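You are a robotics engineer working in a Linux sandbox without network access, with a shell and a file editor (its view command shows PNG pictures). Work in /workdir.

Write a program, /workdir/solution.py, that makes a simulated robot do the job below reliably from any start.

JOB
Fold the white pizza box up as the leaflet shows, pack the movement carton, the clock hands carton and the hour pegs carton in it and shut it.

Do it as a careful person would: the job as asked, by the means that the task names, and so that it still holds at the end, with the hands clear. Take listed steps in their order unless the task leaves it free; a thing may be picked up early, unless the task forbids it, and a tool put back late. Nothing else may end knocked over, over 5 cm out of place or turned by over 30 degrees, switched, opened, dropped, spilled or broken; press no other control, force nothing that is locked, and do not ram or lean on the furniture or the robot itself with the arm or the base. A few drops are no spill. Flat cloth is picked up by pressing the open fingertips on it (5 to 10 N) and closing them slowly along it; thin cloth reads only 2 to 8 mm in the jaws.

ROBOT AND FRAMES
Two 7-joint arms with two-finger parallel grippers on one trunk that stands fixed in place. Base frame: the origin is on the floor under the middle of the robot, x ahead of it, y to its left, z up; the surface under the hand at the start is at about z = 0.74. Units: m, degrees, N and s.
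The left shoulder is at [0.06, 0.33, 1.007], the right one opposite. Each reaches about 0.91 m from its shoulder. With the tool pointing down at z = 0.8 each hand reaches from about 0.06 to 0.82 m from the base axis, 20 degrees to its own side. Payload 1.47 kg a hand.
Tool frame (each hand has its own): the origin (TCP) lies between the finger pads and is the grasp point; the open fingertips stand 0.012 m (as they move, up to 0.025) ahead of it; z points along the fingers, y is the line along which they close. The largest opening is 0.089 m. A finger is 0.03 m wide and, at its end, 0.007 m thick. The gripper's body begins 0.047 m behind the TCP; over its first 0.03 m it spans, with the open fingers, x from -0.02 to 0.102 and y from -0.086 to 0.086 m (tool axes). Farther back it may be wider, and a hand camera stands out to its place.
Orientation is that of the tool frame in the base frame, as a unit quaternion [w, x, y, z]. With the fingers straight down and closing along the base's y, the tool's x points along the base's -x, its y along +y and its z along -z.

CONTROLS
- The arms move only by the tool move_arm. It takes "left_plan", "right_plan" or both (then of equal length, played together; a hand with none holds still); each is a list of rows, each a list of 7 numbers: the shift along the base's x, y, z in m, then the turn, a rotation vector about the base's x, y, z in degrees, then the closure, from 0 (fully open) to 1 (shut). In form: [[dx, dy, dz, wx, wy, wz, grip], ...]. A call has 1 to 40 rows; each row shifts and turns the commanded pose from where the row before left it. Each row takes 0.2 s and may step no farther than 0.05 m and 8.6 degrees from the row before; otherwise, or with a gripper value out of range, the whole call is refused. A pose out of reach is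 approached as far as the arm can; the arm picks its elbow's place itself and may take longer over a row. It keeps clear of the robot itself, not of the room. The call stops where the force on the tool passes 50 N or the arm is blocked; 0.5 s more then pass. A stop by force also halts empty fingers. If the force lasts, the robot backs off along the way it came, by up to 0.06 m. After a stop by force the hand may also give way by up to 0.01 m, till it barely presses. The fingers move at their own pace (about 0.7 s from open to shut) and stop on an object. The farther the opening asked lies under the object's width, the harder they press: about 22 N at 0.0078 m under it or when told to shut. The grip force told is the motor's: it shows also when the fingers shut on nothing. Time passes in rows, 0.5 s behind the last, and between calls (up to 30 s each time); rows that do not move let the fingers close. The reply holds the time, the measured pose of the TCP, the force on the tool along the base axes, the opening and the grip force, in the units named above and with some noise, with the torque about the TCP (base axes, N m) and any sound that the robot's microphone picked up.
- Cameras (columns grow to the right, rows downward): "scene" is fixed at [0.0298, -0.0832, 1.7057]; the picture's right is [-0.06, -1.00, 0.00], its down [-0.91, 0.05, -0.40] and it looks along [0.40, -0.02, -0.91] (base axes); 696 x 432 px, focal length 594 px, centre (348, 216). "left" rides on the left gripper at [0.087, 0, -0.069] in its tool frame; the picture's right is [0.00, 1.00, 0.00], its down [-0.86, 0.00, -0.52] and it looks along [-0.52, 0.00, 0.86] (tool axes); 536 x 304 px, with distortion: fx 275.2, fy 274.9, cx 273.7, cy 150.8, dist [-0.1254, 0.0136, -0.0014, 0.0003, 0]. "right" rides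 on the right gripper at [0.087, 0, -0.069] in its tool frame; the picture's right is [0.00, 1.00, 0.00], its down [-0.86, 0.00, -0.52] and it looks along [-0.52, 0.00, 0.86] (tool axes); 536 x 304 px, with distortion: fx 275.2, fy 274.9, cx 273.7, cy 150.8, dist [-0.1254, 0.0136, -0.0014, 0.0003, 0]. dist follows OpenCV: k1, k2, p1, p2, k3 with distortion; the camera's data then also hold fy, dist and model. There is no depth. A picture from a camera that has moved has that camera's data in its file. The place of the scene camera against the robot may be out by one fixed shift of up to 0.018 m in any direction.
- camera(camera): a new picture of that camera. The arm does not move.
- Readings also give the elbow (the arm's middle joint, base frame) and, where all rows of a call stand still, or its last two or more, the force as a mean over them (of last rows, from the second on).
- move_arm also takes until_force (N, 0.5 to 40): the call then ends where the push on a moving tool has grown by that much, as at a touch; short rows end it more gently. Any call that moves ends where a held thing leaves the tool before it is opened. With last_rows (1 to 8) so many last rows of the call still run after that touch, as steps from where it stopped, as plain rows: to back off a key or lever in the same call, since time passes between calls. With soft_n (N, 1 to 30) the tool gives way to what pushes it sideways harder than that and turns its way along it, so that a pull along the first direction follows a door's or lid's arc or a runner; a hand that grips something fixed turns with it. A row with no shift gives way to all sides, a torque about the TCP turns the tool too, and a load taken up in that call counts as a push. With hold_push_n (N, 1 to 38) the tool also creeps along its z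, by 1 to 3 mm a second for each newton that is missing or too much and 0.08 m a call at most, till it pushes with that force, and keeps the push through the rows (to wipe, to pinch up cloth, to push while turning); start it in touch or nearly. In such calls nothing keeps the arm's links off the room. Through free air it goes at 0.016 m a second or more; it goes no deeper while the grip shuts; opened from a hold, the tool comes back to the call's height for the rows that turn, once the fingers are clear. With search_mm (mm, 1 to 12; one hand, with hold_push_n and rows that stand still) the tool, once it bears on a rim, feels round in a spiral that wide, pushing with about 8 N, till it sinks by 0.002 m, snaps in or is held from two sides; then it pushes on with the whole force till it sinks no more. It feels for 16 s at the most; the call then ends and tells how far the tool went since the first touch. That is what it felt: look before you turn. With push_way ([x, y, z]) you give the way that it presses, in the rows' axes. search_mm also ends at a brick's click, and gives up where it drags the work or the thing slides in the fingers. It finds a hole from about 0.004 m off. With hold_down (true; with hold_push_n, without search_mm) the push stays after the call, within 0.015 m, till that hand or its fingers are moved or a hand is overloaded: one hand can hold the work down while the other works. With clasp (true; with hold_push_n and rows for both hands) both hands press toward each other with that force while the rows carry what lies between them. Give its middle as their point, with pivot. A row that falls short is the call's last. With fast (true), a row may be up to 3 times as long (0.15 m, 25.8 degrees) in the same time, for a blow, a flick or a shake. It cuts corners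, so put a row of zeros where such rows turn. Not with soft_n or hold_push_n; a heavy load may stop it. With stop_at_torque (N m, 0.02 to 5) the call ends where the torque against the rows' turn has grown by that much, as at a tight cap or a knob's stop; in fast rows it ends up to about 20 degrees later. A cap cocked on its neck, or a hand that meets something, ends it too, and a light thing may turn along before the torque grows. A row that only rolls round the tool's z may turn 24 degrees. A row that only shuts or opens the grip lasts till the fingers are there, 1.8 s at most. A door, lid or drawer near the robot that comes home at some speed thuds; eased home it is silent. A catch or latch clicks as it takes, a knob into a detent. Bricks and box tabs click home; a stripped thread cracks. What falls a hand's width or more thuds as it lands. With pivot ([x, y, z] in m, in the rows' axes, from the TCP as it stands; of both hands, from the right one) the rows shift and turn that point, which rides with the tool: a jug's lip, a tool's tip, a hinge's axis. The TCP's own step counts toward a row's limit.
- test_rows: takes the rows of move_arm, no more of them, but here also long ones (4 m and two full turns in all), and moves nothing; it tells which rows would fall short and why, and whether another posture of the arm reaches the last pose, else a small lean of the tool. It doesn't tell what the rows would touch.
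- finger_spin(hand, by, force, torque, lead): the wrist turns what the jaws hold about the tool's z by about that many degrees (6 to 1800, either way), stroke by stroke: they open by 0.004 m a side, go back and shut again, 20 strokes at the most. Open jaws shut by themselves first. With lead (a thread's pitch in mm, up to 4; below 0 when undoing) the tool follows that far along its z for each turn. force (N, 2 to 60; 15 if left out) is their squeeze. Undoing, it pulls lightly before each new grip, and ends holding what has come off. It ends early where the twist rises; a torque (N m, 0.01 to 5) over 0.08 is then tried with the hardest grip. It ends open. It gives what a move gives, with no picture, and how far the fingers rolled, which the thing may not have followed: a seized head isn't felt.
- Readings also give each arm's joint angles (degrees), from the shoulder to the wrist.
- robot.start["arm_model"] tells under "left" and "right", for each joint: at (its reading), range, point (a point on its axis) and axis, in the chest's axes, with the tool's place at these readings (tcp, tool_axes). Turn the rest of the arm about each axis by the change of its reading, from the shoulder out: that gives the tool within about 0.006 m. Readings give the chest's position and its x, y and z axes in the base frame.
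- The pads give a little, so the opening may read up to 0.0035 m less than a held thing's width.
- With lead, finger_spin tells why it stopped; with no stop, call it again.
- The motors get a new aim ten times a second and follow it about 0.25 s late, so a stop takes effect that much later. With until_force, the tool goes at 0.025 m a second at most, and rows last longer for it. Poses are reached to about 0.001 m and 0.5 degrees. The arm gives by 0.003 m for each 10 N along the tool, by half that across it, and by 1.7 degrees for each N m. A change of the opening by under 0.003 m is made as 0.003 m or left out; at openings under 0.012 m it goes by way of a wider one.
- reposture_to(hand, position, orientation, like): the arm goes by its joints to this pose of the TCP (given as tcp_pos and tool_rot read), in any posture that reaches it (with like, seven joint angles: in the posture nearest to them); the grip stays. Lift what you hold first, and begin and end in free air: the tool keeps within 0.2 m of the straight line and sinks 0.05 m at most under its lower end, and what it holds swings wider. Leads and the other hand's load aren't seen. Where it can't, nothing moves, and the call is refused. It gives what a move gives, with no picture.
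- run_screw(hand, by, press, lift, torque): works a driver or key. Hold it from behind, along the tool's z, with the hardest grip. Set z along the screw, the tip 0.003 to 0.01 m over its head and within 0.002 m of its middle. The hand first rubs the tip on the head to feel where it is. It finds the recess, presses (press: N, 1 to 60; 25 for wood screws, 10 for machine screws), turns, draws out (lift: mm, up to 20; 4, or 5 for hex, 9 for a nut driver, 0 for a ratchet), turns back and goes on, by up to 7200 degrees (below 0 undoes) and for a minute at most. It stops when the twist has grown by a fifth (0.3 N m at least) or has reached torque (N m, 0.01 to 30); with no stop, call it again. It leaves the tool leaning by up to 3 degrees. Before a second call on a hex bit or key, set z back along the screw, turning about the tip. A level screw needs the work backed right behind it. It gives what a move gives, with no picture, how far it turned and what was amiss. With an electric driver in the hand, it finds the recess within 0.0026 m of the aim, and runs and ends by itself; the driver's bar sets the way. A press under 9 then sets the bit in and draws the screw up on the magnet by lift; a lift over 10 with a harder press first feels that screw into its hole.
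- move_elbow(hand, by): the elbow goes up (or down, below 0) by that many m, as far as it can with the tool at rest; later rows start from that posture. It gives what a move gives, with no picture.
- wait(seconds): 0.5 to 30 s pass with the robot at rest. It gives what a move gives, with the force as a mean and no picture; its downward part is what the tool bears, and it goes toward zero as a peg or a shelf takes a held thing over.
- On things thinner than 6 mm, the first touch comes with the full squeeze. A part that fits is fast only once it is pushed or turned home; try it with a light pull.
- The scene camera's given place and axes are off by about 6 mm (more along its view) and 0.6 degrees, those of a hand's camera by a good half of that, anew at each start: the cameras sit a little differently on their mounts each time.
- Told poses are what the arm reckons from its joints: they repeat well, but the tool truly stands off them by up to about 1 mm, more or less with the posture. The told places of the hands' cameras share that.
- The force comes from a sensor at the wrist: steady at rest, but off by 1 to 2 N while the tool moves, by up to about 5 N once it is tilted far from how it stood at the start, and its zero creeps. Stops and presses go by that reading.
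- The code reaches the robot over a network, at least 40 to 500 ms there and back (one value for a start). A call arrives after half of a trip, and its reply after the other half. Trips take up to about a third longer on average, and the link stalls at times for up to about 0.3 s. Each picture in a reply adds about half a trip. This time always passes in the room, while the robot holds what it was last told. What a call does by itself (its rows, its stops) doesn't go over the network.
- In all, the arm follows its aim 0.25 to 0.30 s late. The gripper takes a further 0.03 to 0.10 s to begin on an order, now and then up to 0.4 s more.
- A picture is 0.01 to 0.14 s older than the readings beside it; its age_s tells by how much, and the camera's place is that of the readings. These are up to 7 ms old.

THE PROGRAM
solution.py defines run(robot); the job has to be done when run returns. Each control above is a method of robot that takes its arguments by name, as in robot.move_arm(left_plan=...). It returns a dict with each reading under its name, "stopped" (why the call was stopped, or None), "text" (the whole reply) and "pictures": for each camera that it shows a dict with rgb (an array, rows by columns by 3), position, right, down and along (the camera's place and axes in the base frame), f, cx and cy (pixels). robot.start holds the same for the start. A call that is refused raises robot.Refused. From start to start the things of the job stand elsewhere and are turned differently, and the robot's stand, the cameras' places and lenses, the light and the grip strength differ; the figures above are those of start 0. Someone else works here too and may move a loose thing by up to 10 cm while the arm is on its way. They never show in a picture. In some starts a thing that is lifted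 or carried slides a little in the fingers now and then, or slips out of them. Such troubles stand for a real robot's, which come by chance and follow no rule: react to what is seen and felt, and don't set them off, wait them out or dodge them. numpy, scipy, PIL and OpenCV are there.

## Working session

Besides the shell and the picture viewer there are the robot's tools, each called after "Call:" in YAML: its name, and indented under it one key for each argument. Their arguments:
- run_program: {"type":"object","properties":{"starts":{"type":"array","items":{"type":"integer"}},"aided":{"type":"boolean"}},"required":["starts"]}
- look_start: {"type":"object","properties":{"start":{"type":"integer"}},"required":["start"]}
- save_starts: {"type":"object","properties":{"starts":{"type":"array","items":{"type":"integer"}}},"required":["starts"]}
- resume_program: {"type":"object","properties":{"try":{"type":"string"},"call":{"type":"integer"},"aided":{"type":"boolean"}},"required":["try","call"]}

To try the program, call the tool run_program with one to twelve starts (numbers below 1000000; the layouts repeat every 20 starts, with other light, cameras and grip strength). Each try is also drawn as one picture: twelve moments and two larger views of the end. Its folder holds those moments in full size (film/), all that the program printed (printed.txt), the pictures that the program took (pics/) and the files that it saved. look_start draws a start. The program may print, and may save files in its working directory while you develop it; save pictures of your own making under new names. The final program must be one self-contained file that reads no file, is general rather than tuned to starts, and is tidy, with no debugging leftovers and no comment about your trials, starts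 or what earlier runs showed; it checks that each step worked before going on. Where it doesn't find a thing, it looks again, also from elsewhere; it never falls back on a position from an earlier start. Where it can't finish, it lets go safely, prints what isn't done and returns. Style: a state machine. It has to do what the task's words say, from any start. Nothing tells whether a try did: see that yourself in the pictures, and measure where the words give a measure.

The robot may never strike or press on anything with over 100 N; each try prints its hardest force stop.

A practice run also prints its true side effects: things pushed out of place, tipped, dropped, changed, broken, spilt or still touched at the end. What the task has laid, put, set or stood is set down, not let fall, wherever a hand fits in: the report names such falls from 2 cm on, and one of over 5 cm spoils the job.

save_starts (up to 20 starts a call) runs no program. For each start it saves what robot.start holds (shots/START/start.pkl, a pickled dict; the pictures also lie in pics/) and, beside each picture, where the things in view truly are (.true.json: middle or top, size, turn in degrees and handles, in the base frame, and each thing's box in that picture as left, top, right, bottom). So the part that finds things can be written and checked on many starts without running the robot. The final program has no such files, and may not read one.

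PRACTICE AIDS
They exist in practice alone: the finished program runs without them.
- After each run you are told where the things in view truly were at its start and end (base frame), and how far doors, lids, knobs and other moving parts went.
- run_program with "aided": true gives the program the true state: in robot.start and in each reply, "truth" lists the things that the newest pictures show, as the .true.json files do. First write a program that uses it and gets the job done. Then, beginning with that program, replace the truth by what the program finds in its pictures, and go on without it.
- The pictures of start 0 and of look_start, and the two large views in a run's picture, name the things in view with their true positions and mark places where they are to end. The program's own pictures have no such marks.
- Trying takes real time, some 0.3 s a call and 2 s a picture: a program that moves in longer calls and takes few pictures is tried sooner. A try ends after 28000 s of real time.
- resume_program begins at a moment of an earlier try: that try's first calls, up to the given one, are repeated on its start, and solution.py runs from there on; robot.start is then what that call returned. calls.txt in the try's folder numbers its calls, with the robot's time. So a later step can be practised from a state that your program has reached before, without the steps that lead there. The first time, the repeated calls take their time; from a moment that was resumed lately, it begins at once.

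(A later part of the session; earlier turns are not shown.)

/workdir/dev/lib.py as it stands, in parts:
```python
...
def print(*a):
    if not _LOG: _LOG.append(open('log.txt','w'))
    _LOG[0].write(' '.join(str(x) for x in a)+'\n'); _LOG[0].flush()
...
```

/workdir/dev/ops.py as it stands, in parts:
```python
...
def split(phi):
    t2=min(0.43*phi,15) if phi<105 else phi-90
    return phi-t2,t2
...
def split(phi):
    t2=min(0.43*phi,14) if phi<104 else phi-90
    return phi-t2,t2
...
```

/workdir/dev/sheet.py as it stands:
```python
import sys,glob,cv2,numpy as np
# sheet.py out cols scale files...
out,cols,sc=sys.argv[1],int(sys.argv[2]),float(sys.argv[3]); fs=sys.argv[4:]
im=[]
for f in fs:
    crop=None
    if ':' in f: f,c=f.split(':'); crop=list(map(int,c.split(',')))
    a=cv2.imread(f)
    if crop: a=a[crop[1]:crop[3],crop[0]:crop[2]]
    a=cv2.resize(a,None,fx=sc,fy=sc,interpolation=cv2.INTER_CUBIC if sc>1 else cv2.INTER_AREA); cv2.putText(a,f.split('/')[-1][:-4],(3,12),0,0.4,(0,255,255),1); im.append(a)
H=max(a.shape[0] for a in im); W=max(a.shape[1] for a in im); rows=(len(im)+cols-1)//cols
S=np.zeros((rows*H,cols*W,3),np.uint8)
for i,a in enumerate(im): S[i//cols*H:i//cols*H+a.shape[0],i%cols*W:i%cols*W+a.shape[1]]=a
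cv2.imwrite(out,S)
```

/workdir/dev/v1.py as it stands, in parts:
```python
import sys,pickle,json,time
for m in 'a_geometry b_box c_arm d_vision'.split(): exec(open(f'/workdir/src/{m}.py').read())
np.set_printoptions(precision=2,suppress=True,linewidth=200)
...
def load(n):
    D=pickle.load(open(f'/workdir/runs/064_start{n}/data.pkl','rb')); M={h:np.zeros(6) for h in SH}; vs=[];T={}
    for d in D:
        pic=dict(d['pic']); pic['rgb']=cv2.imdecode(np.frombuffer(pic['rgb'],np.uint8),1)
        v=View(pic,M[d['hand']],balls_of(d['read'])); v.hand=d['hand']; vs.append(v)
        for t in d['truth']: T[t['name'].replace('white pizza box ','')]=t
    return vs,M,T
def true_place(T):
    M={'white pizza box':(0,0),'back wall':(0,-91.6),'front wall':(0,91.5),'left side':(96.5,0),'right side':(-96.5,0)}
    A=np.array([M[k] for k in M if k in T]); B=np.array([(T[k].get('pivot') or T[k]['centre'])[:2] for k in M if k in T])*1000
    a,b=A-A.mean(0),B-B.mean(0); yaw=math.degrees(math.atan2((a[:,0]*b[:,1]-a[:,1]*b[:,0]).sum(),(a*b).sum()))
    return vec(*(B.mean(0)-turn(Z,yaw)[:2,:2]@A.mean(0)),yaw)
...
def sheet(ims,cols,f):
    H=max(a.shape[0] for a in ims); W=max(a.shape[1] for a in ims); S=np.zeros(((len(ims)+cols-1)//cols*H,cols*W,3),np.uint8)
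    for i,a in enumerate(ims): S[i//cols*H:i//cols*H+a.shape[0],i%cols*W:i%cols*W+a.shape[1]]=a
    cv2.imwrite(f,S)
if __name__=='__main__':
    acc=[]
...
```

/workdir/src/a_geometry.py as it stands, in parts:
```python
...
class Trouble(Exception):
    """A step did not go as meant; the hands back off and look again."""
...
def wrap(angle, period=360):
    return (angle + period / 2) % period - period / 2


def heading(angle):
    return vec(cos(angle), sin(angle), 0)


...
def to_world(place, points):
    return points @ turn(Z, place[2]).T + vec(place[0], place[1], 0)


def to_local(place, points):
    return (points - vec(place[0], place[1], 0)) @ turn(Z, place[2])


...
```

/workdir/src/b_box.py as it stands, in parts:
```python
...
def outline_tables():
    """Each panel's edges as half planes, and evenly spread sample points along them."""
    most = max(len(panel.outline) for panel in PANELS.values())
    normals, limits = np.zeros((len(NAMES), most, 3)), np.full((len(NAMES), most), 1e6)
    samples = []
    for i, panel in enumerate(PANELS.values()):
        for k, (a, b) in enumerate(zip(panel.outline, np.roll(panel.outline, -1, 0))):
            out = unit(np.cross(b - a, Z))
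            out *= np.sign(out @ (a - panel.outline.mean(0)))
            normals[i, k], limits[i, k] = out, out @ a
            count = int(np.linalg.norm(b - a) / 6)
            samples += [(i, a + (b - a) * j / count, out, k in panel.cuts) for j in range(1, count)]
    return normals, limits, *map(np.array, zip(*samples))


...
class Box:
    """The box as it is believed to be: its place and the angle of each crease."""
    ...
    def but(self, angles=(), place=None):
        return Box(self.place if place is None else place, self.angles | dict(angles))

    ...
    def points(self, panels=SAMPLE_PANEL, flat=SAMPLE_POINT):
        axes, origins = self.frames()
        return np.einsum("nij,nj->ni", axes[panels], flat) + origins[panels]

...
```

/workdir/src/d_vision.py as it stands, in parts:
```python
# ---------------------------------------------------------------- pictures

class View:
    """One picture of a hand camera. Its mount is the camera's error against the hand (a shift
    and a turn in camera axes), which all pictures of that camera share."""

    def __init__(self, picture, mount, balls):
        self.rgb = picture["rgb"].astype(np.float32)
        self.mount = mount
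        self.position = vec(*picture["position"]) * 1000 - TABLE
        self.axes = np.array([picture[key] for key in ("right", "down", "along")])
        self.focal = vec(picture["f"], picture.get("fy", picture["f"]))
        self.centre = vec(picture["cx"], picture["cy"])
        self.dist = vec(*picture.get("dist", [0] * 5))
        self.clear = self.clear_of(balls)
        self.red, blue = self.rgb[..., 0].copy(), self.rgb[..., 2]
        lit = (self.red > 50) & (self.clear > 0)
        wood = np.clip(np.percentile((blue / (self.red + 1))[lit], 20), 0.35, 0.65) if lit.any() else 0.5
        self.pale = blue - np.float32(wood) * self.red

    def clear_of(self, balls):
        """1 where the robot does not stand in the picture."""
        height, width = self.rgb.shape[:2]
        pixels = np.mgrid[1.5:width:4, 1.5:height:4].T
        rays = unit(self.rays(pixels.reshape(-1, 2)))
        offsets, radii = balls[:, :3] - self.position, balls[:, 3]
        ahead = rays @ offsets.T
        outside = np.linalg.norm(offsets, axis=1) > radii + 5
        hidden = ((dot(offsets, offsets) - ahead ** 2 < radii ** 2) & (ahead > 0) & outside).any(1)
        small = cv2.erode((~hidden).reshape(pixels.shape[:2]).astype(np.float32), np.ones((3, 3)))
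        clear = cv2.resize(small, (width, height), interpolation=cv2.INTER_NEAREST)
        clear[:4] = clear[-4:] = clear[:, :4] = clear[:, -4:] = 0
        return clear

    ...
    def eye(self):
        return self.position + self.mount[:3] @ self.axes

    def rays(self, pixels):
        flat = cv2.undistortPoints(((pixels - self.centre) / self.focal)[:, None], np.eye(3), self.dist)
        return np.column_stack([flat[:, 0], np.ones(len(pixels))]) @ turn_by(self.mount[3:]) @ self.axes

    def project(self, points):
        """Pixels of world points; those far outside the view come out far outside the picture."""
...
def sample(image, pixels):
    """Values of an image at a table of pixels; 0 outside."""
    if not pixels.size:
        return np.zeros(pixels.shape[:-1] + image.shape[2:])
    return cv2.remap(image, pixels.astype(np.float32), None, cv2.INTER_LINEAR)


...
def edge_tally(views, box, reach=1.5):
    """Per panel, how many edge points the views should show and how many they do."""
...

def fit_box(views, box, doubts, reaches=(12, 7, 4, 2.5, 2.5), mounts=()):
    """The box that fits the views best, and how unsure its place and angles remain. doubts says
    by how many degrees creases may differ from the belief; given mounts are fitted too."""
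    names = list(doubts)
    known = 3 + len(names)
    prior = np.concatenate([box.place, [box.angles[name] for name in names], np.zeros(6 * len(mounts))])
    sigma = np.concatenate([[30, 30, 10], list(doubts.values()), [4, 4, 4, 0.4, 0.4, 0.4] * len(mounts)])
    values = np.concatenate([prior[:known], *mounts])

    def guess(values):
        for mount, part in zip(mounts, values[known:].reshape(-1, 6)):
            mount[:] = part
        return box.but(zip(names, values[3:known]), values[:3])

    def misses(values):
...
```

```bash
cd /workdir; python3 - <<'E'
s=open('src/d_vision.py').read()
s=s.replace('''    """One picture of a hand camera. Its mount is the camera's error against the hand (a shift
    and a turn in camera axes), which all pictures of that camera share."""
''','''    """One picture of a hand camera. All pictures of that camera share its mount: its error
    against the hand (a shift and a turn in camera axes), then the arm's error in x and y."""
''')
s=s.replace("return self.position + self.mount[:3] @ self.axes","return self.position + self.mount[:3] @ self.axes + vec(*self.mount[6:], 0)")
s=s.replace("self.mount[3:]","self.mount[3:6]")
s=s.replace("np.zeros(6 * len(mounts))","np.zeros(8 * len(mounts))").replace("[4, 4, 4, 0.4, 0.4, 0.4] * len(mounts)","[4, 4, 6, 0.4, 0.4, 0.4, 1, 1] * len(mounts)").replace("reshape(-1, 6)","reshape(-1, 8)")
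s=s.replace("def fit_box(views, box, doubts, reaches=(12, 7, 4, 2.5, 2.5), mounts=()):","def fit_box(views, box, doubts, reaches=(12, 7, 4, 2.5, 2.5), drift=30, mounts=()):")
s=s.replace("[[30, 30, 10], list","[[drift, drift, drift / 3], list")
s=s.replace('''doubts says
    by how many degrees creases may differ from the belief; given mounts are fitted too."""''','''doubts says
    by how many degrees creases may differ from the belief, drift by how many mm the place may.
    Given mounts are fitted too."""''')
open('src/d_vision.py','w').write(s)
s=open('src/b_box.py').read()
s=s.replace('''    return normals, limits, *map(np.array, zip(*samples))
''','''    panels, points, outs, cuts = map(np.array, zip(*samples))
    tabs = (points[:, 1] > 192) & (abs(abs(points[:, 0]) - 53) < 17)
    return normals, limits, panels, points + np.outer(tabs, 3.2 * Y), outs, cuts
''')
open('src/b_box.py','w').write(s)
E
cat > src/e_scene.py <<'E'
# ---------------------------------------------------------------- the table and what is on it

CELL = 4.0
MAP_CORNER = vec(60, -900)
MAP_POINTS = np.dstack([*np.mgrid[60:1000:CELL, -900:700:CELL], np.zeros((235, 400))])
LEAFLET_HALF, LEAFLET_HEIGHT, LEAFLET_DEPTH, LEAFLET_LEAN = 210, 265, 195, 27
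CLUTTER_HEIGHT = 36


def cells(points):
    """Map pixels (column, row) of world points."""
    return ((points[..., :2] - MAP_CORNER) / CELL)[..., ::-1]


def table_map(views):
    """Seen from above: 1 where something lies, -1 where any view shows bare wood, else 0."""
    wood, seen = np.zeros((2, *MAP_POINTS.shape[:2]), bool)
    for view in views:
        pixels = view.project(MAP_POINTS)
        clear, rgb = sample(view.clear, pixels) > 0.99, sample(view.rgb, pixels)
        red, green = rgb[..., 0], rgb[..., 1]
        wood |= clear & (sample(view.pale, pixels) < 0.2 * red) & (green > 0.52 * red) & (red > 25)
        seen |= clear
    return np.where(wood, -1, seen).astype(np.float32)


def near_edge(covered):
    """The x at which the wood begins."""
    wood = (covered[:, abs(MAP_POINTS[0, :, 1]) < 500] < 0).mean(1)
    begins = np.convolve(wood, np.repeat([1, -1], 8), "valid")[:90].argmax() + 7.5
    return MAP_CORNER[0] + CELL * begins


def stencil(outlines, shape, shift=0):
    mask = np.zeros(shape, np.uint8)
    for outline in outlines:
        corners = np.round((cells(outline) + shift) * 16).astype(np.int32)
        cv2.fillConvexPoly(mask, cv2.convexHull(corners), 1, shift=4)
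    return mask


def best_place(covered, outlines, yaws, unknown=()):
    """Score (up to 2) and place at which outlines fit the map best: covered inside, bare
    around. Nothing counts within the unknown outlines."""
    half = int(max(np.linalg.norm(outline[:, :2], axis=1).max() for outline in outlines) / CELL) + 6
    padded, shape = np.pad(covered, half), (2 * half + 1,) * 2
    shift = half - cells(np.zeros(3))
    best = (-np.inf, None)
    for yaw in yaws:
        inside, left_out = (stencil([to_world((0, 0, yaw), outline) for outline in group], shape, shift)
                            for group in (outlines, unknown))
        around = cv2.dilate(inside, np.ones((9, 9))) & ~inside & ~left_out
        pattern = (inside / inside.sum() - around / around.sum()).astype(np.float32)
        _, score, _, (column, row) = cv2.minMaxLoc(cv2.matchTemplate(padded, pattern, cv2.TM_CCORR))
        if score > best[0]:
            best = (score, vec(*MAP_POINTS[row, column, :2], wrap(yaw)))
    return best


def rectangle(x0, x1, half):
    return np.array([(x0, -half, 0), (x1, -half, 0), (x1, half, 0), (x0, half, 0)], float)


def find_box(views, box):
    """The box, folded as believed, wherever it lies now; None if it is not in the views."""
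    covered = table_map(views)
    covered[MAP_POINTS[..., 0] < near_edge(covered)] = 0
    score, place = best_place(covered, box.but(place=(0, 0, 0)).outlines(), range(0, 360, 3))
    return box.but(place=place) if score > 1.1 else None


class Surroundings:
    """What hands and box have to keep clear of: table edge, leaflet and low things."""

    def __init__(self, views, box):
        covered = table_map(views)
        self.edge = near_edge(covered)
        own = cv2.dilate(stencil(box.outlines(), covered.shape), np.ones((5, 5))) > 0
        covered[own | (MAP_POINTS[..., 0] < self.edge + 8)] = -1
        score, self.leaflet = best_place(covered, [rectangle(0, 40, LEAFLET_HALF)], np.arange(-30, 31, 1.5),
                                         unknown=[rectangle(20, 80, LEAFLET_HALF + 40)])
        if score < 1.3:
            raise Trouble("the leaflet is not in view")
        clutter = cv2.morphologyEx((covered > 0).astype(np.uint8), cv2.MORPH_OPEN, np.ones((3, 3)))
        self.free = CELL * (cv2.distanceTransform(1 - clutter, cv2.DIST_L2, 5) - 0.5)

    def room(self, points):
        """How far points are from the leaflet and from the low things."""
        depth, aside, height = np.moveaxis(to_local(self.leaflet, points), -1, 0)
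        face = height * sin(LEAFLET_LEAN) - depth * cos(LEAFLET_LEAN)
        beyond = np.stack([face, abs(aside) - LEAFLET_HALF, height - LEAFLET_HEIGHT, depth - LEAFLET_DEPTH])
        leaflet = np.linalg.norm(beyond.clip(0), axis=0) + np.minimum(beyond.max(0), 0)
        column, row = np.moveaxis(np.round(cells(points)).astype(int), -1, 0)
        free = self.free[row.clip(0, self.free.shape[0] - 1), column.clip(0, self.free.shape[1] - 1)]
        return leaflet, np.hypot(free.clip(0), (height - CLUTTER_HEIGHT).clip(0))


# ---------------------------------------------------------------- the cartons

Carton = namedtuple("Carton", "name size channel spot")
CARTONS = [Carton("clock hands carton", vec(105, 32, 16), 0, vec(-57, -2, 3)),
           Carton("hour pegs carton", vec(75, 42, 18), 1, vec(28, -36, 3)),
           Carton("movement carton", vec(58, 58, 22), 2, vec(28, 39, 3))]
Sighting = namedtuple("Sighting", "place floor misfit")
WAYS_ROUND = np.array([heading(angle)[:2] for angle in range(0, 360, 10)])


def carton_corners(carton, place, floor):
    corners = np.array(list(itertools.product((-0.5, 0.5), (-0.5, 0.5), (0, 1)))) * carton.size
    return to_world(place, corners) + floor * Z


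def carton_outlines(view, carton):
    """Outlines (pixels) of the whole patches of the carton's colour that carry a pale label."""
    rgb = cv2.GaussianBlur(view.rgb, (0, 0), 0.8) / view.white + 4
    red, green, blue = np.moveaxis(rgb, -1, 0)
    mask = [(red > 1.9 * green) & (red > 1.9 * blue),
            (green > 1.4 * red) & (green > 1.2 * blue),
            (blue > 1.5 * red) & (blue > 1.17 * green)][carton.channel] & (rgb.max(-1) > 22)
    mask = cv2.morphologyEx(mask.astype(np.uint8), cv2.MORPH_CLOSE, np.ones((3, 3)))
    outlines = []
    for contour in cv2.findContours(mask, cv2.RETR_EXTERNAL, cv2.CHAIN_APPROX_SIMPLE)[0]:
        hull = cv2.convexHull(contour)
        inside = cv2.fillConvexPoly(np.zeros_like(mask), hull, 1) > 0
        if inside.sum() > 300 and view.clear[inside].min() > 0:
            label = inside & (mask == 0) & (rgb.min(-1) > 0.6 * rgb.max(-1))
            if label.sum() > 0.12 * inside.sum():
                outlines.append(hull[:, 0].astype(float))
    return outlines


def fit_carton(view, carton, outline, floor):
    """Where the carton lies flat on a floor of that height if the outline is its own."""
    reaches = (outline @ WAYS_ROUND.T).max(0) + 0.5
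    rays = view.rays(outline)
    seen = view.eye + rays * ((floor + 0.6 * carton.size[2] - view.eye[2]) / rays[:, 2:])
    (x, y), (length, width), yaw = cv2.minAreaRect(seen[:, :2].astype(np.float32))

    def misses(place):
        return (view.project(carton_corners(carton, place, floor)) @ WAYS_ROUND.T).max(0) - reaches

    fit = least_squares(misses, [x, y, yaw + 90 * (width > length)], loss="soft_l1")
    return Sighting(fit.x, floor, np.sqrt(np.mean(fit.fun ** 2)))


def find_carton(views, carton, floors=(0, 3, 12)):
    """The best sighting of a carton lying flat, or None."""
    sightings = [fit_carton(view, carton, outline, floor) for view in views
                 for outline in carton_outlines(view, carton) for floor in floors]
    return min((s for s in sightings if s.misfit < 2.5), key=lambda s: s.misfit, default=None)


E
python3 - <<'E'
s=open('/workdir/src/d_vision.py').read()
old=s[s.index("        self.red, blue = "):s.index("    def clear_of")]
new='''        self.red = self.rgb[..., 0].copy()
        self.white = self.colour_cast()
        self.pale = self.rgb[..., 2] / self.white[2] - np.float32(WOOD[2]) * self.red

    def colour_cast(self):
        """The colour of white in this picture, judged by the wood, which is its brownest part."""
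        lit = self.rgb[(self.red > 50) & (self.clear > 0)][::7]
        shares = lit[:, 1:] / lit[:, :1]
        brown = shares[(shares[:, 1] < 0.72) & (shares[:, 0] > 0.58) & (shares[:, 0] < 0.9)]
        wood = np.median(brown, 0) if len(brown) > 300 else WOOD[1:]
        return np.float32([1, *(wood / WOOD[1:])])

'''
s=s.replace(old,new).replace("class View:","WOOD = vec(1, 0.72, 0.49)\n\n\nclass View:")
s=s.replace("pictures\n\nWOOD","pictures\n\nWOOD")
open('/workdir/src/d_vision.py','w').write(s)
E
sed -i "s/'a_geometry b_box c_arm d_vision'/'a_geometry b_box c_arm d_vision e_scene'/; s/np.zeros(6) for h/np.zeros(8) for h/" dev/v1.py
cat > /tmp/o.py <<'E'
exec(open('dev/v1.py').read().split("if __name__")[0])
ims=[]
for n in (1,2,5,9,14,19):
    vs,M,T=load(n); tp=true_place(T); t=time.time()
    b=find_box(vs[:4],Box((0,0,0))); print(n,'coarse',b.place-tp,round(time.time()-t,1),[v.white.round(2) for v in vs[:2]])
    b,sp=fit_box(vs[:4],b,{},reaches=(14,10,7,4,2.5,2.5),mounts=list(M.values())); print('  4 views',b.place-tp,M['left'],M['right'],[ '%d/%d'%tuple(x.sum() for x in edge_tally([v],b)[::-1]) for v in vs])
    b,sp=fit_box(vs,b,{},reaches=(7,4,2.5,2.5),mounts=list(M.values())); print('  8 views',b.place-tp,M['left'],M['right'],[ '%d/%d'%tuple(x.sum() for x in edge_tally([v],b)[::-1]) for v in vs])
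    S=Surroundings(vs[:4],b); L=T.get('box folding leaflet'); print('  edge',S.edge,'leaflet',S.leaflet, L and (vec(*L['centre'][:2])*1000-96.5*heading(L['yaw']+90)[:2],L['yaw']+90),round(time.time()-t,1))
    for c in CARTONS:
        tc=vec(*T[c.name]['centre'][:2])*1000; o=[]
        for k,v in enumerate(vs):
            s=find_carton([v],c)
            if s: o.append(f"{k}:{(s.place[:2]-tc).round(1)} {wrap(s.place[2]-T[c.name]['yaw'],90):.0f} f{s.floor} m{s.misfit:.1f}")
        print('    ',c.name[:5],*o)
    cov=table_map(vs[:4]); im=cv2.cvtColor(((cov+1)*110).astype(np.uint8),cv2.COLOR_GRAY2BGR); im[S.free<0]=(0,0,200)
    for o in b.outlines()+[to_world(S.leaflet,rectangle(0,195,210)),rectangle(S.edge,S.edge,800)]: cv2.polylines(im,[np.round(cells(o)).astype(np.int32)],True,(0,200,0))
    ims.append(cv2.resize(im[::-1,::-1],None,fx=2,fy=2))
sheet(ims,2,'v/a.png')
E
python3 /tmp/o.py | sed 's/  */ /g'
```

```text
1 coarse [-3.4 -2.42 1.52] 0.5 [array([1. , 1.13, 1.19], dtype=float32), array([1. , 1.12, 1.17], dtype=float32)]
 4 views [-0.66 -0.16 -0.16] [ 0.47 3.65 0.84 0.11 -0.19 0.01 0.11 -0.94] [ 0.79 0.76 4.87 0.23 -0.33 -0.13 -0.11 0.94] ['128/129', '201/227', '70/70', '127/131', '56/77', '90/92', '67/86', '88/101']
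 8 views [-0.42 0.18 -0.19] [ 1.38 2.19 2.3 0.26 -0.09 0.07 0.03 -1.41] [ 0.77 0.69 5.19 0.24 -0.32 -0.14 -0.03 1.41] ['128/129', '212/227', '69/69', '124/131', '75/77', '91/93', '78/86', '94/101']
 edge 246.0 leaflet [ 648. -268. -12.] None 1.8
 clock 0:[ 7.1 -4.2] 0 f0 m1.0
 hour 
 movem
2 coarse [ 0.2 -2.42 1.02] 0.5 [array([1. , 1.11, 1.25], dtype=float32), array([1. , 1.07, 1.15], dtype=float32)]
 4 views [ 0.59 1.87 -0.03] [ 0.01 0.23 -1.47 -0.01 -0.07 0.04 0.21 -0.13] [ 0.32 1.06 2.91 -0.09 -0.22 0.08 -0.21 0.12] ['105/108', '227/232', '47/48', '104/109', '55/79', '81/94', '72/88', '50/115']
 8 views [-0.33 0.92 -0.29] [-0.47 0.54 -2.49 -0.04 -0.04 -0.13 0.74 0.08] [ 2.11 2.56 3.68 -0.27 0.04 -0.07 -0.74 -0.08] ['105/108', '216/232', '48/48', '104/109', '75/78', '91/94', '76/88', '95/113']
 edge 298.0 leaflet [ 692. -288. 1.5] None 1.8
 clock 1:[6.1 8.4] 1 f0 m0.7 4:[-2.4 6. ] 0 f3 m0.9 6:[6.4 9.6] 0 f0 m0.6
 hour 
 movem 1:[7.1 7.4] 2 f0 m2.1 6:[8.2 6.6] -0 f0 m1.9
5 coarse [2.39 0.18 0.11] 0.5 [array([1. , 1.12, 1.24], dtype=float32), array([1. , 1.11, 1.19], dtype=float32)]
 4 views [ 1.05 -0.09 -0.11] [-2.64 -0.51 -4.57 -0.23 -0. -0.09 -0.19 -1.11] [ 1.54 -1.64 3.95 0.03 -0.1 -0.25 0.19 1.11] ['110/116', '149/155', '74/86', '151/165', '61/82', '110/113', '79/93', '68/80']
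 8 views [ 1.47 -0.1 -0.09] [-2.75 -1.22 -3.21 -0.21 -0.02 0.09 -0.64 -1.46] [ 2.09 -2.23 4.29 0.09 -0.05 -0.23 0.64 1.46] ['110/116', '149/154', '63/85', '151/165', '73/81', '103/113', '91/94', '71/79']
 edge 250.0 leaflet [620. -76. -1.5] None 1.8
 clock 0:[ 5.6 -2.4] 0 f0 m0.9 2:[-0.6 -1.5] 0 f0 m0.6 4:[-0.6 4.1] -0 f3 m0.4
 hour 0:[ 17.7 391.8] -10 f0 m2.1
 movem 6:[5.4 8.6] -0 f0 m1.6
9 coarse [ 2.19 -0.62 1.27] 0.5 [array([1. , 1.11, 1.21], dtype=float32), array([1. , 1.1, 1.2], dtype=float32)]
 4 views [0.8 2.16 0.06] [-0.06 0.45 -7.87 -0.05 -0.1 0.24 0.31 -0.3 ] [ 1.08 -1.19 5.59 0.06 -0.28 -0.02 -0.31 0.3 ] ['101/102', '224/229', '34/35', '81/116', '52/80', '70/116', '57/90', '59/78']
 8 views [1.18 2.65 0.23] [ 1.06 -0.16 -6.72 0.01 -0.09 0.34 0.05 -0.91] [ 3.07 -0.05 6.1 -0.04 -0.09 0. -0.05 0.91] ['101/103', '218/230', '34/35', '84/116', '64/80', '100/115', '64/91', '75/78']
 edge 342.0 leaflet [ 764. -288. 6.] None 1.7
 clock 0:[ 9. -3.5] 1 f0 m1.2 4:[-1.8 8.2] -0 f3 m0.9
 hour 
 movem
14 coarse [ 5.6 -4.02 -1.12] 0.5 [array([1. , 1.12, 1.26], dtype=float32), array([1. , 1.08, 1.19], dtype=float32)]
 4 views [-1. 0.98 -0.43] [ 2.87 0. -3.25 -0.13 -0.37 -0.34 0.1 -0.34] [-1.37 -2.14 2.07 -0.16 -0.22 0.15 -0.09 0.34] ['91/94', '215/222', '42/42', '101/103', '54/81', '52/95', '56/87', '50/112']
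 8 views [-0.08 1.3 -0.17] [ 4.57 -1.28 -2.03 -0.01 -0.27 -0.24 -0.19 -1.26] [-0.82 -2.88 3.51 -0.09 -0.16 0.42 0.19 1.26] ['93/94', '208/222', '42/42', '87/101', '77/80', '93/97', '79/88', '111/112']
 edge 298.0 leaflet [ 704. -252. -15.] None 1.8
 clock 0:[ 5.9 -4.7] 1 f0 m1.0 2:[-1.2 -3.7] 1 f0 m0.5 6:[ 5.8 10.9] 1 f3 m0.5
 hour 
 movem
19 coarse [ 5. -4.82 -0.59] 0.5 [array([1. , 1.1 , 1.19], dtype=float32), array([1. , 1.07, 1.14], dtype=float32)]
 4 views [ 0.08 0.31 -0.04] [ 2.21 -0.38 2.86 0.01 -0.16 -0.26 -0.22 0.09] [-0.48 0.53 3.37 0.05 -0.06 -0.14 0.22 -0.09] ['96/97', '198/205', '38/38', '97/98', '54/87', '76/93', '60/89', '74/117']
 8 views [-0.13 0.57 -0.17] [ 2.44 -2.23 3.88 0.2 -0.14 -0.27 -0.14 -0.76] [ 0.92 0.36 3.96 0.05 0.11 -0.16 0.14 0.76] ['95/97', '199/205', '38/38', '96/97', '84/87', '81/92', '82/89', '106/116']
 edge 298.0 leaflet [ 692. -296. 3.] None 1.7
 clock 0:[ 9.5 -6.7] -0 f0 m0.5 1:[8.1 7.8] -1 f0 m1.0
 hour 
 movem
```

View /workdir/v/a.png

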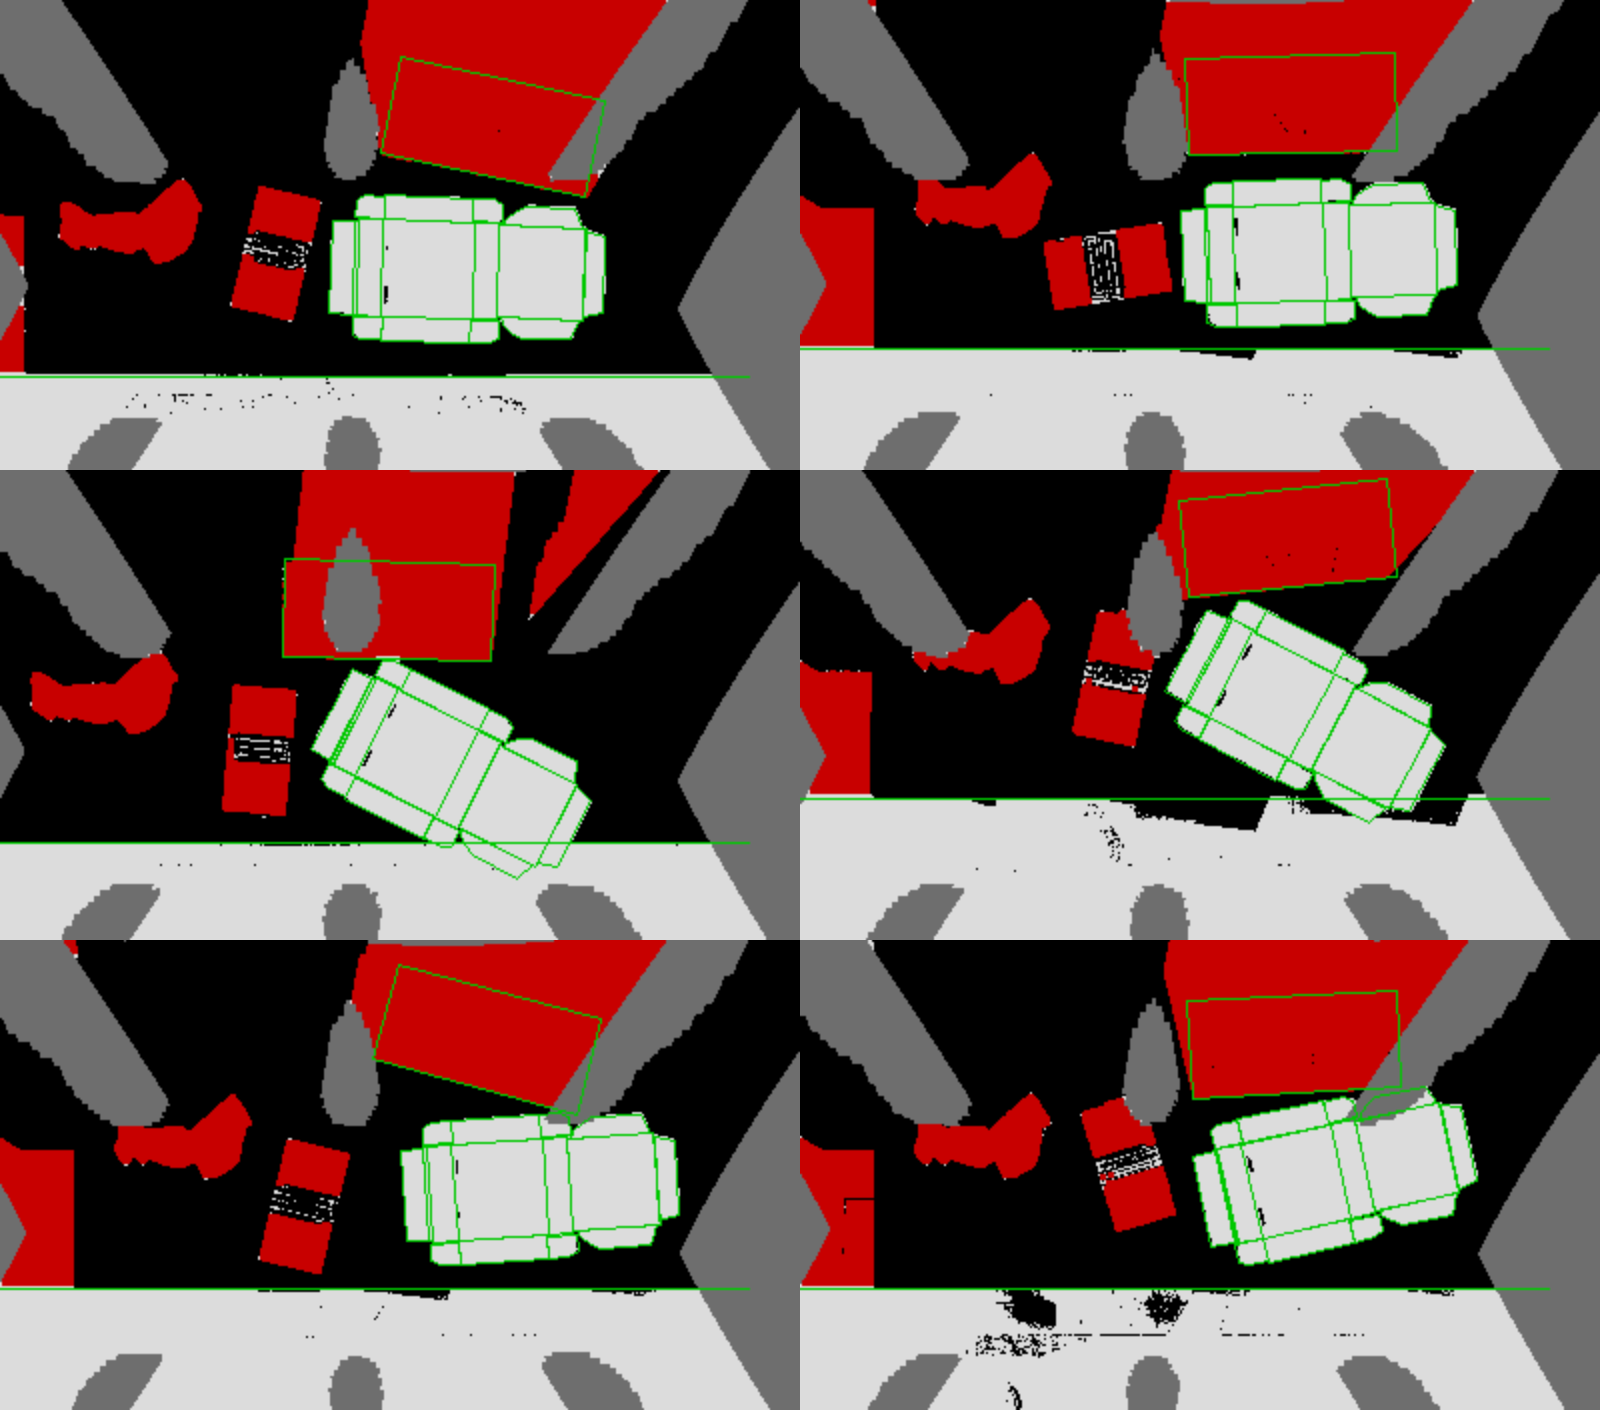

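```bash
cd /workdir; cat > /tmp/o.py <<'E'
exec(open('dev/v1.py').read().split("if __name__")[0])
for n in (1,2,5,9,14,19):
    vs,M,T=load(n); tp=true_place(T)
    b,sp=fit_box(vs,Box(tp),{},reaches=(14,10,7,4,2.5,2.5),mounts=list(M.values()))
    for k in (0,1,4,6):
        v=vs[k]
        def col(P):
            px=v.project(P); ok=sample(v.clear,px[None])[0]>0.99
            return np.median(sample(v.rgb,px[None])[0][ok],0) if ok.sum()>3 else vec(np.nan,np.nan,np.nan)
        card=col(b.points(SAMPLE_PANEL,SAMPLE_POINT-8*SAMPLE_OUT)); w=card/card[0]
        lit=v.rgb[(v.red>50)&(v.clear>0)]; sh=lit/lit[:,:1]; wood=np.median(sh[(sh[:,2]<0.72)&(sh[:,1]>0.58)&(sh[:,1]<0.9)],0)
        o=[]
        for c in CARTONS:
            t=T[c.name]; pl=vec(*vec(*t['centre'][:2])*1000,t['yaw']); L,W,H=c.size
            P=to_world(pl,np.array([(s*(L/2-2.5),y*W*0.4,12+H) for s in(-1,1) for y in np.linspace(-1,1,7)]+[(y*L*0.4,s*(W/2-2),12+H) for s in(-1,1) for y in np.linspace(-1,1,7)]))
            o.append((col(P)/w).round())
        t=T['order goods board']; pl=vec(*vec(*t['centre'][:2])*1000,t['yaw'])
        o.append((col(to_world(pl,np.array([(s*62,y,12) for s in(-1,1) for y in range(-100,100,10)],float)))/w).round())
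        print(n,k,card.round(),w[1:],'wood',wood[1:],(wood/w)[1:],*o)
        if k==6: cv2.imwrite(f'/tmp/c{n}.png',v.rgb[...,::-1])
E
python3 /tmp/o.py | sed 's/  */ /g'; python3 dev/sheet.py v/a.png 3 1 /tmp/c{1,2,5,9,14,19}.png
```

```text
1 0 [204. 204. 191.] [1. 0.94] wood [0.81 0.58] [0.81 0.62] [148. 87. 81.] [ 86. 113. 94.] [ 75. 98. 130.] [104. 118. 117.]
1 1 [197. 198. 185.] [1. 0.94] wood [0.81 0.57] [0.81 0.61] [144. 78. 70.] [ 83. 107. 92.] [ 63. 87. 116.] [ 98. 110. 106.]
1 4 [184. 184. 173.] [1. 0.94] wood [0.82 0.6 ] [0.82 0.64] [141. 71. 64.] [nan nan nan] [ 82. 95. 124.] [ 95. 105. 103.]
1 6 [201. 202. 189.] [1. 0.94] wood [0.81 0.58] [0.81 0.62] [167. 80. 72.] [ 86. 120. 93.] [ 70. 98. 139.] [107. 122. 120.]
2 0 [179. 176. 174.] [0.98 0.97] wood [0.8 0.61] [0.81 0.63] [139. 69. 64.] [ 81. 109. 88.] [ 73. 88. 115.] [ 96. 108. 107.]
2 1 [163. 156. 148.] [0.96 0.91] wood [0.77 0.56] [0.81 0.62] [117. 65. 59.] [67. 91. 73.] [ 58. 76. 104.] [84. 95. 93.]
2 4 [177. 174. 172.] [0.99 0.97] wood [0.81 0.62] [0.82 0.64] [129. 70. 68.] [ 83. 105. 84.] [ 65. 85. 111.] [81. 92. 91.]
2 6 [176. 174. 171.] [0.98 0.97] wood [0.8 0.6] [0.81 0.62] [124. 73. 67.] [ 73. 102. 79.] [ 65. 83. 109.] [79. 87. 86.]
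5 0 [145. 145. 144.] [1. 0.99] wood [0.8 0.61] [0.8 0.62] [111. 60. 57.] [63. 83. 69.] [51. 67. 89.] [75. 85. 84.]
5 1 [161. 159. 154.] [0.99 0.96] wood [0.8 0.58] [0.8 0.61] [141. 88. 82.] [72. 97. 79.] [nan nan nan] [84. 94. 93.]
5 4 [162. 162. 161.] [1. 0.99] wood [0.81 0.63] [0.81 0.64] [129. 68. 64.] [nan nan nan] [ 73. 85. 105.] [86. 90. 90.]
5 6 [163. 163. 162.] [1. 0.99] wood [0.81 0.62] [0.81 0.63] [130. 64. 55.] [ 92. 114. 95.] [ 55. 77. 108.] [86. 97. 96.]
9 0 [174. 171. 162.] [0.99 0.93] wood [0.8 0.59] [0.81 0.63] [126. 74. 69.] [72. 99. 81.] [ 74. 86. 110.] [ 88. 100. 100.]
9 1 [164. 161. 156.] [0.98 0.95] wood [0.79 0.59] [0.81 0.62] [121. 58. 51.] [63. 90. 71.] [nan nan nan] [85. 96. 95.]
9 4 [184. 182. 172.] [0.99 0.94] wood [0.81 0.6 ] [0.82 0.64] [157. 70. 64.] [69. 98. 77.] [nan nan nan] [100. 112. 111.]
9 6 [190. 188. 178.] [0.99 0.93] wood [0.8 0.59] [0.81 0.63] [153. 65. 58.] [ 73. 105. 83.] [ 63. 82. 112.] [100. 115. 114.]
14 0 [165. 164. 163.] [1. 0.99] wood [0.8 0.62] [0.81 0.62] [128. 67. 62.] [74. 97. 81.] [ 63. 84. 115.] [87. 99. 99.]
14 1 [149. 143. 141.] [0.96 0.95] wood [0.77 0.58] [0.81 0.62] [113. 65. 56.] [67. 86. 73.] [58. 73. 94.] [79. 87. 84.]
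14 4 [159. 158. 157.] [0.99 0.99] wood [0.81 0.63] [0.81 0.63] [137. 67. 62.] [ 71. 101. 79.] [ 85. 93. 111.] [77. 86. 85.]
14 6 [146. 145. 144.] [0.99 0.99] wood [0.8 0.61] [0.81 0.61] [125. 55. 48.] [62. 93. 70.] [47. 68. 91.] [79. 92. 84.]
19 0 [137. 136. 130.] [0.99 0.95] wood [0.79 0.58] [0.8 0.61] [105. 46. 41.] [55. 79. 62.] [48. 62. 82.] [73. 82. 80.]
19 1 [163. 156. 147.] [0.96 0.91] wood [0.77 0.56] [0.81 0.62] [122. 67. 62.] [67. 89. 72.] [ 66. 80. 104.] [86. 97. 94.]
19 4 [134. 132. 126.] [0.99 0.94] wood [0.81 0.61] [0.82 0.64] [121. 53. 48.] [57. 78. 64.] [nan nan nan] [71. 77. 77.]
19 6 [142. 140. 134.] [0.99 0.95] wood [0.8 0.58] [0.81 0.61] [107. 57. 52.] [49. 74. 55.] [nan nan nan] [74. 80. 79.][ WARN:0@1.370] global loadsave.cpp:1063 imwrite_ Unsupported depth image for selected encoder is fallbacked to CV_8U.
```

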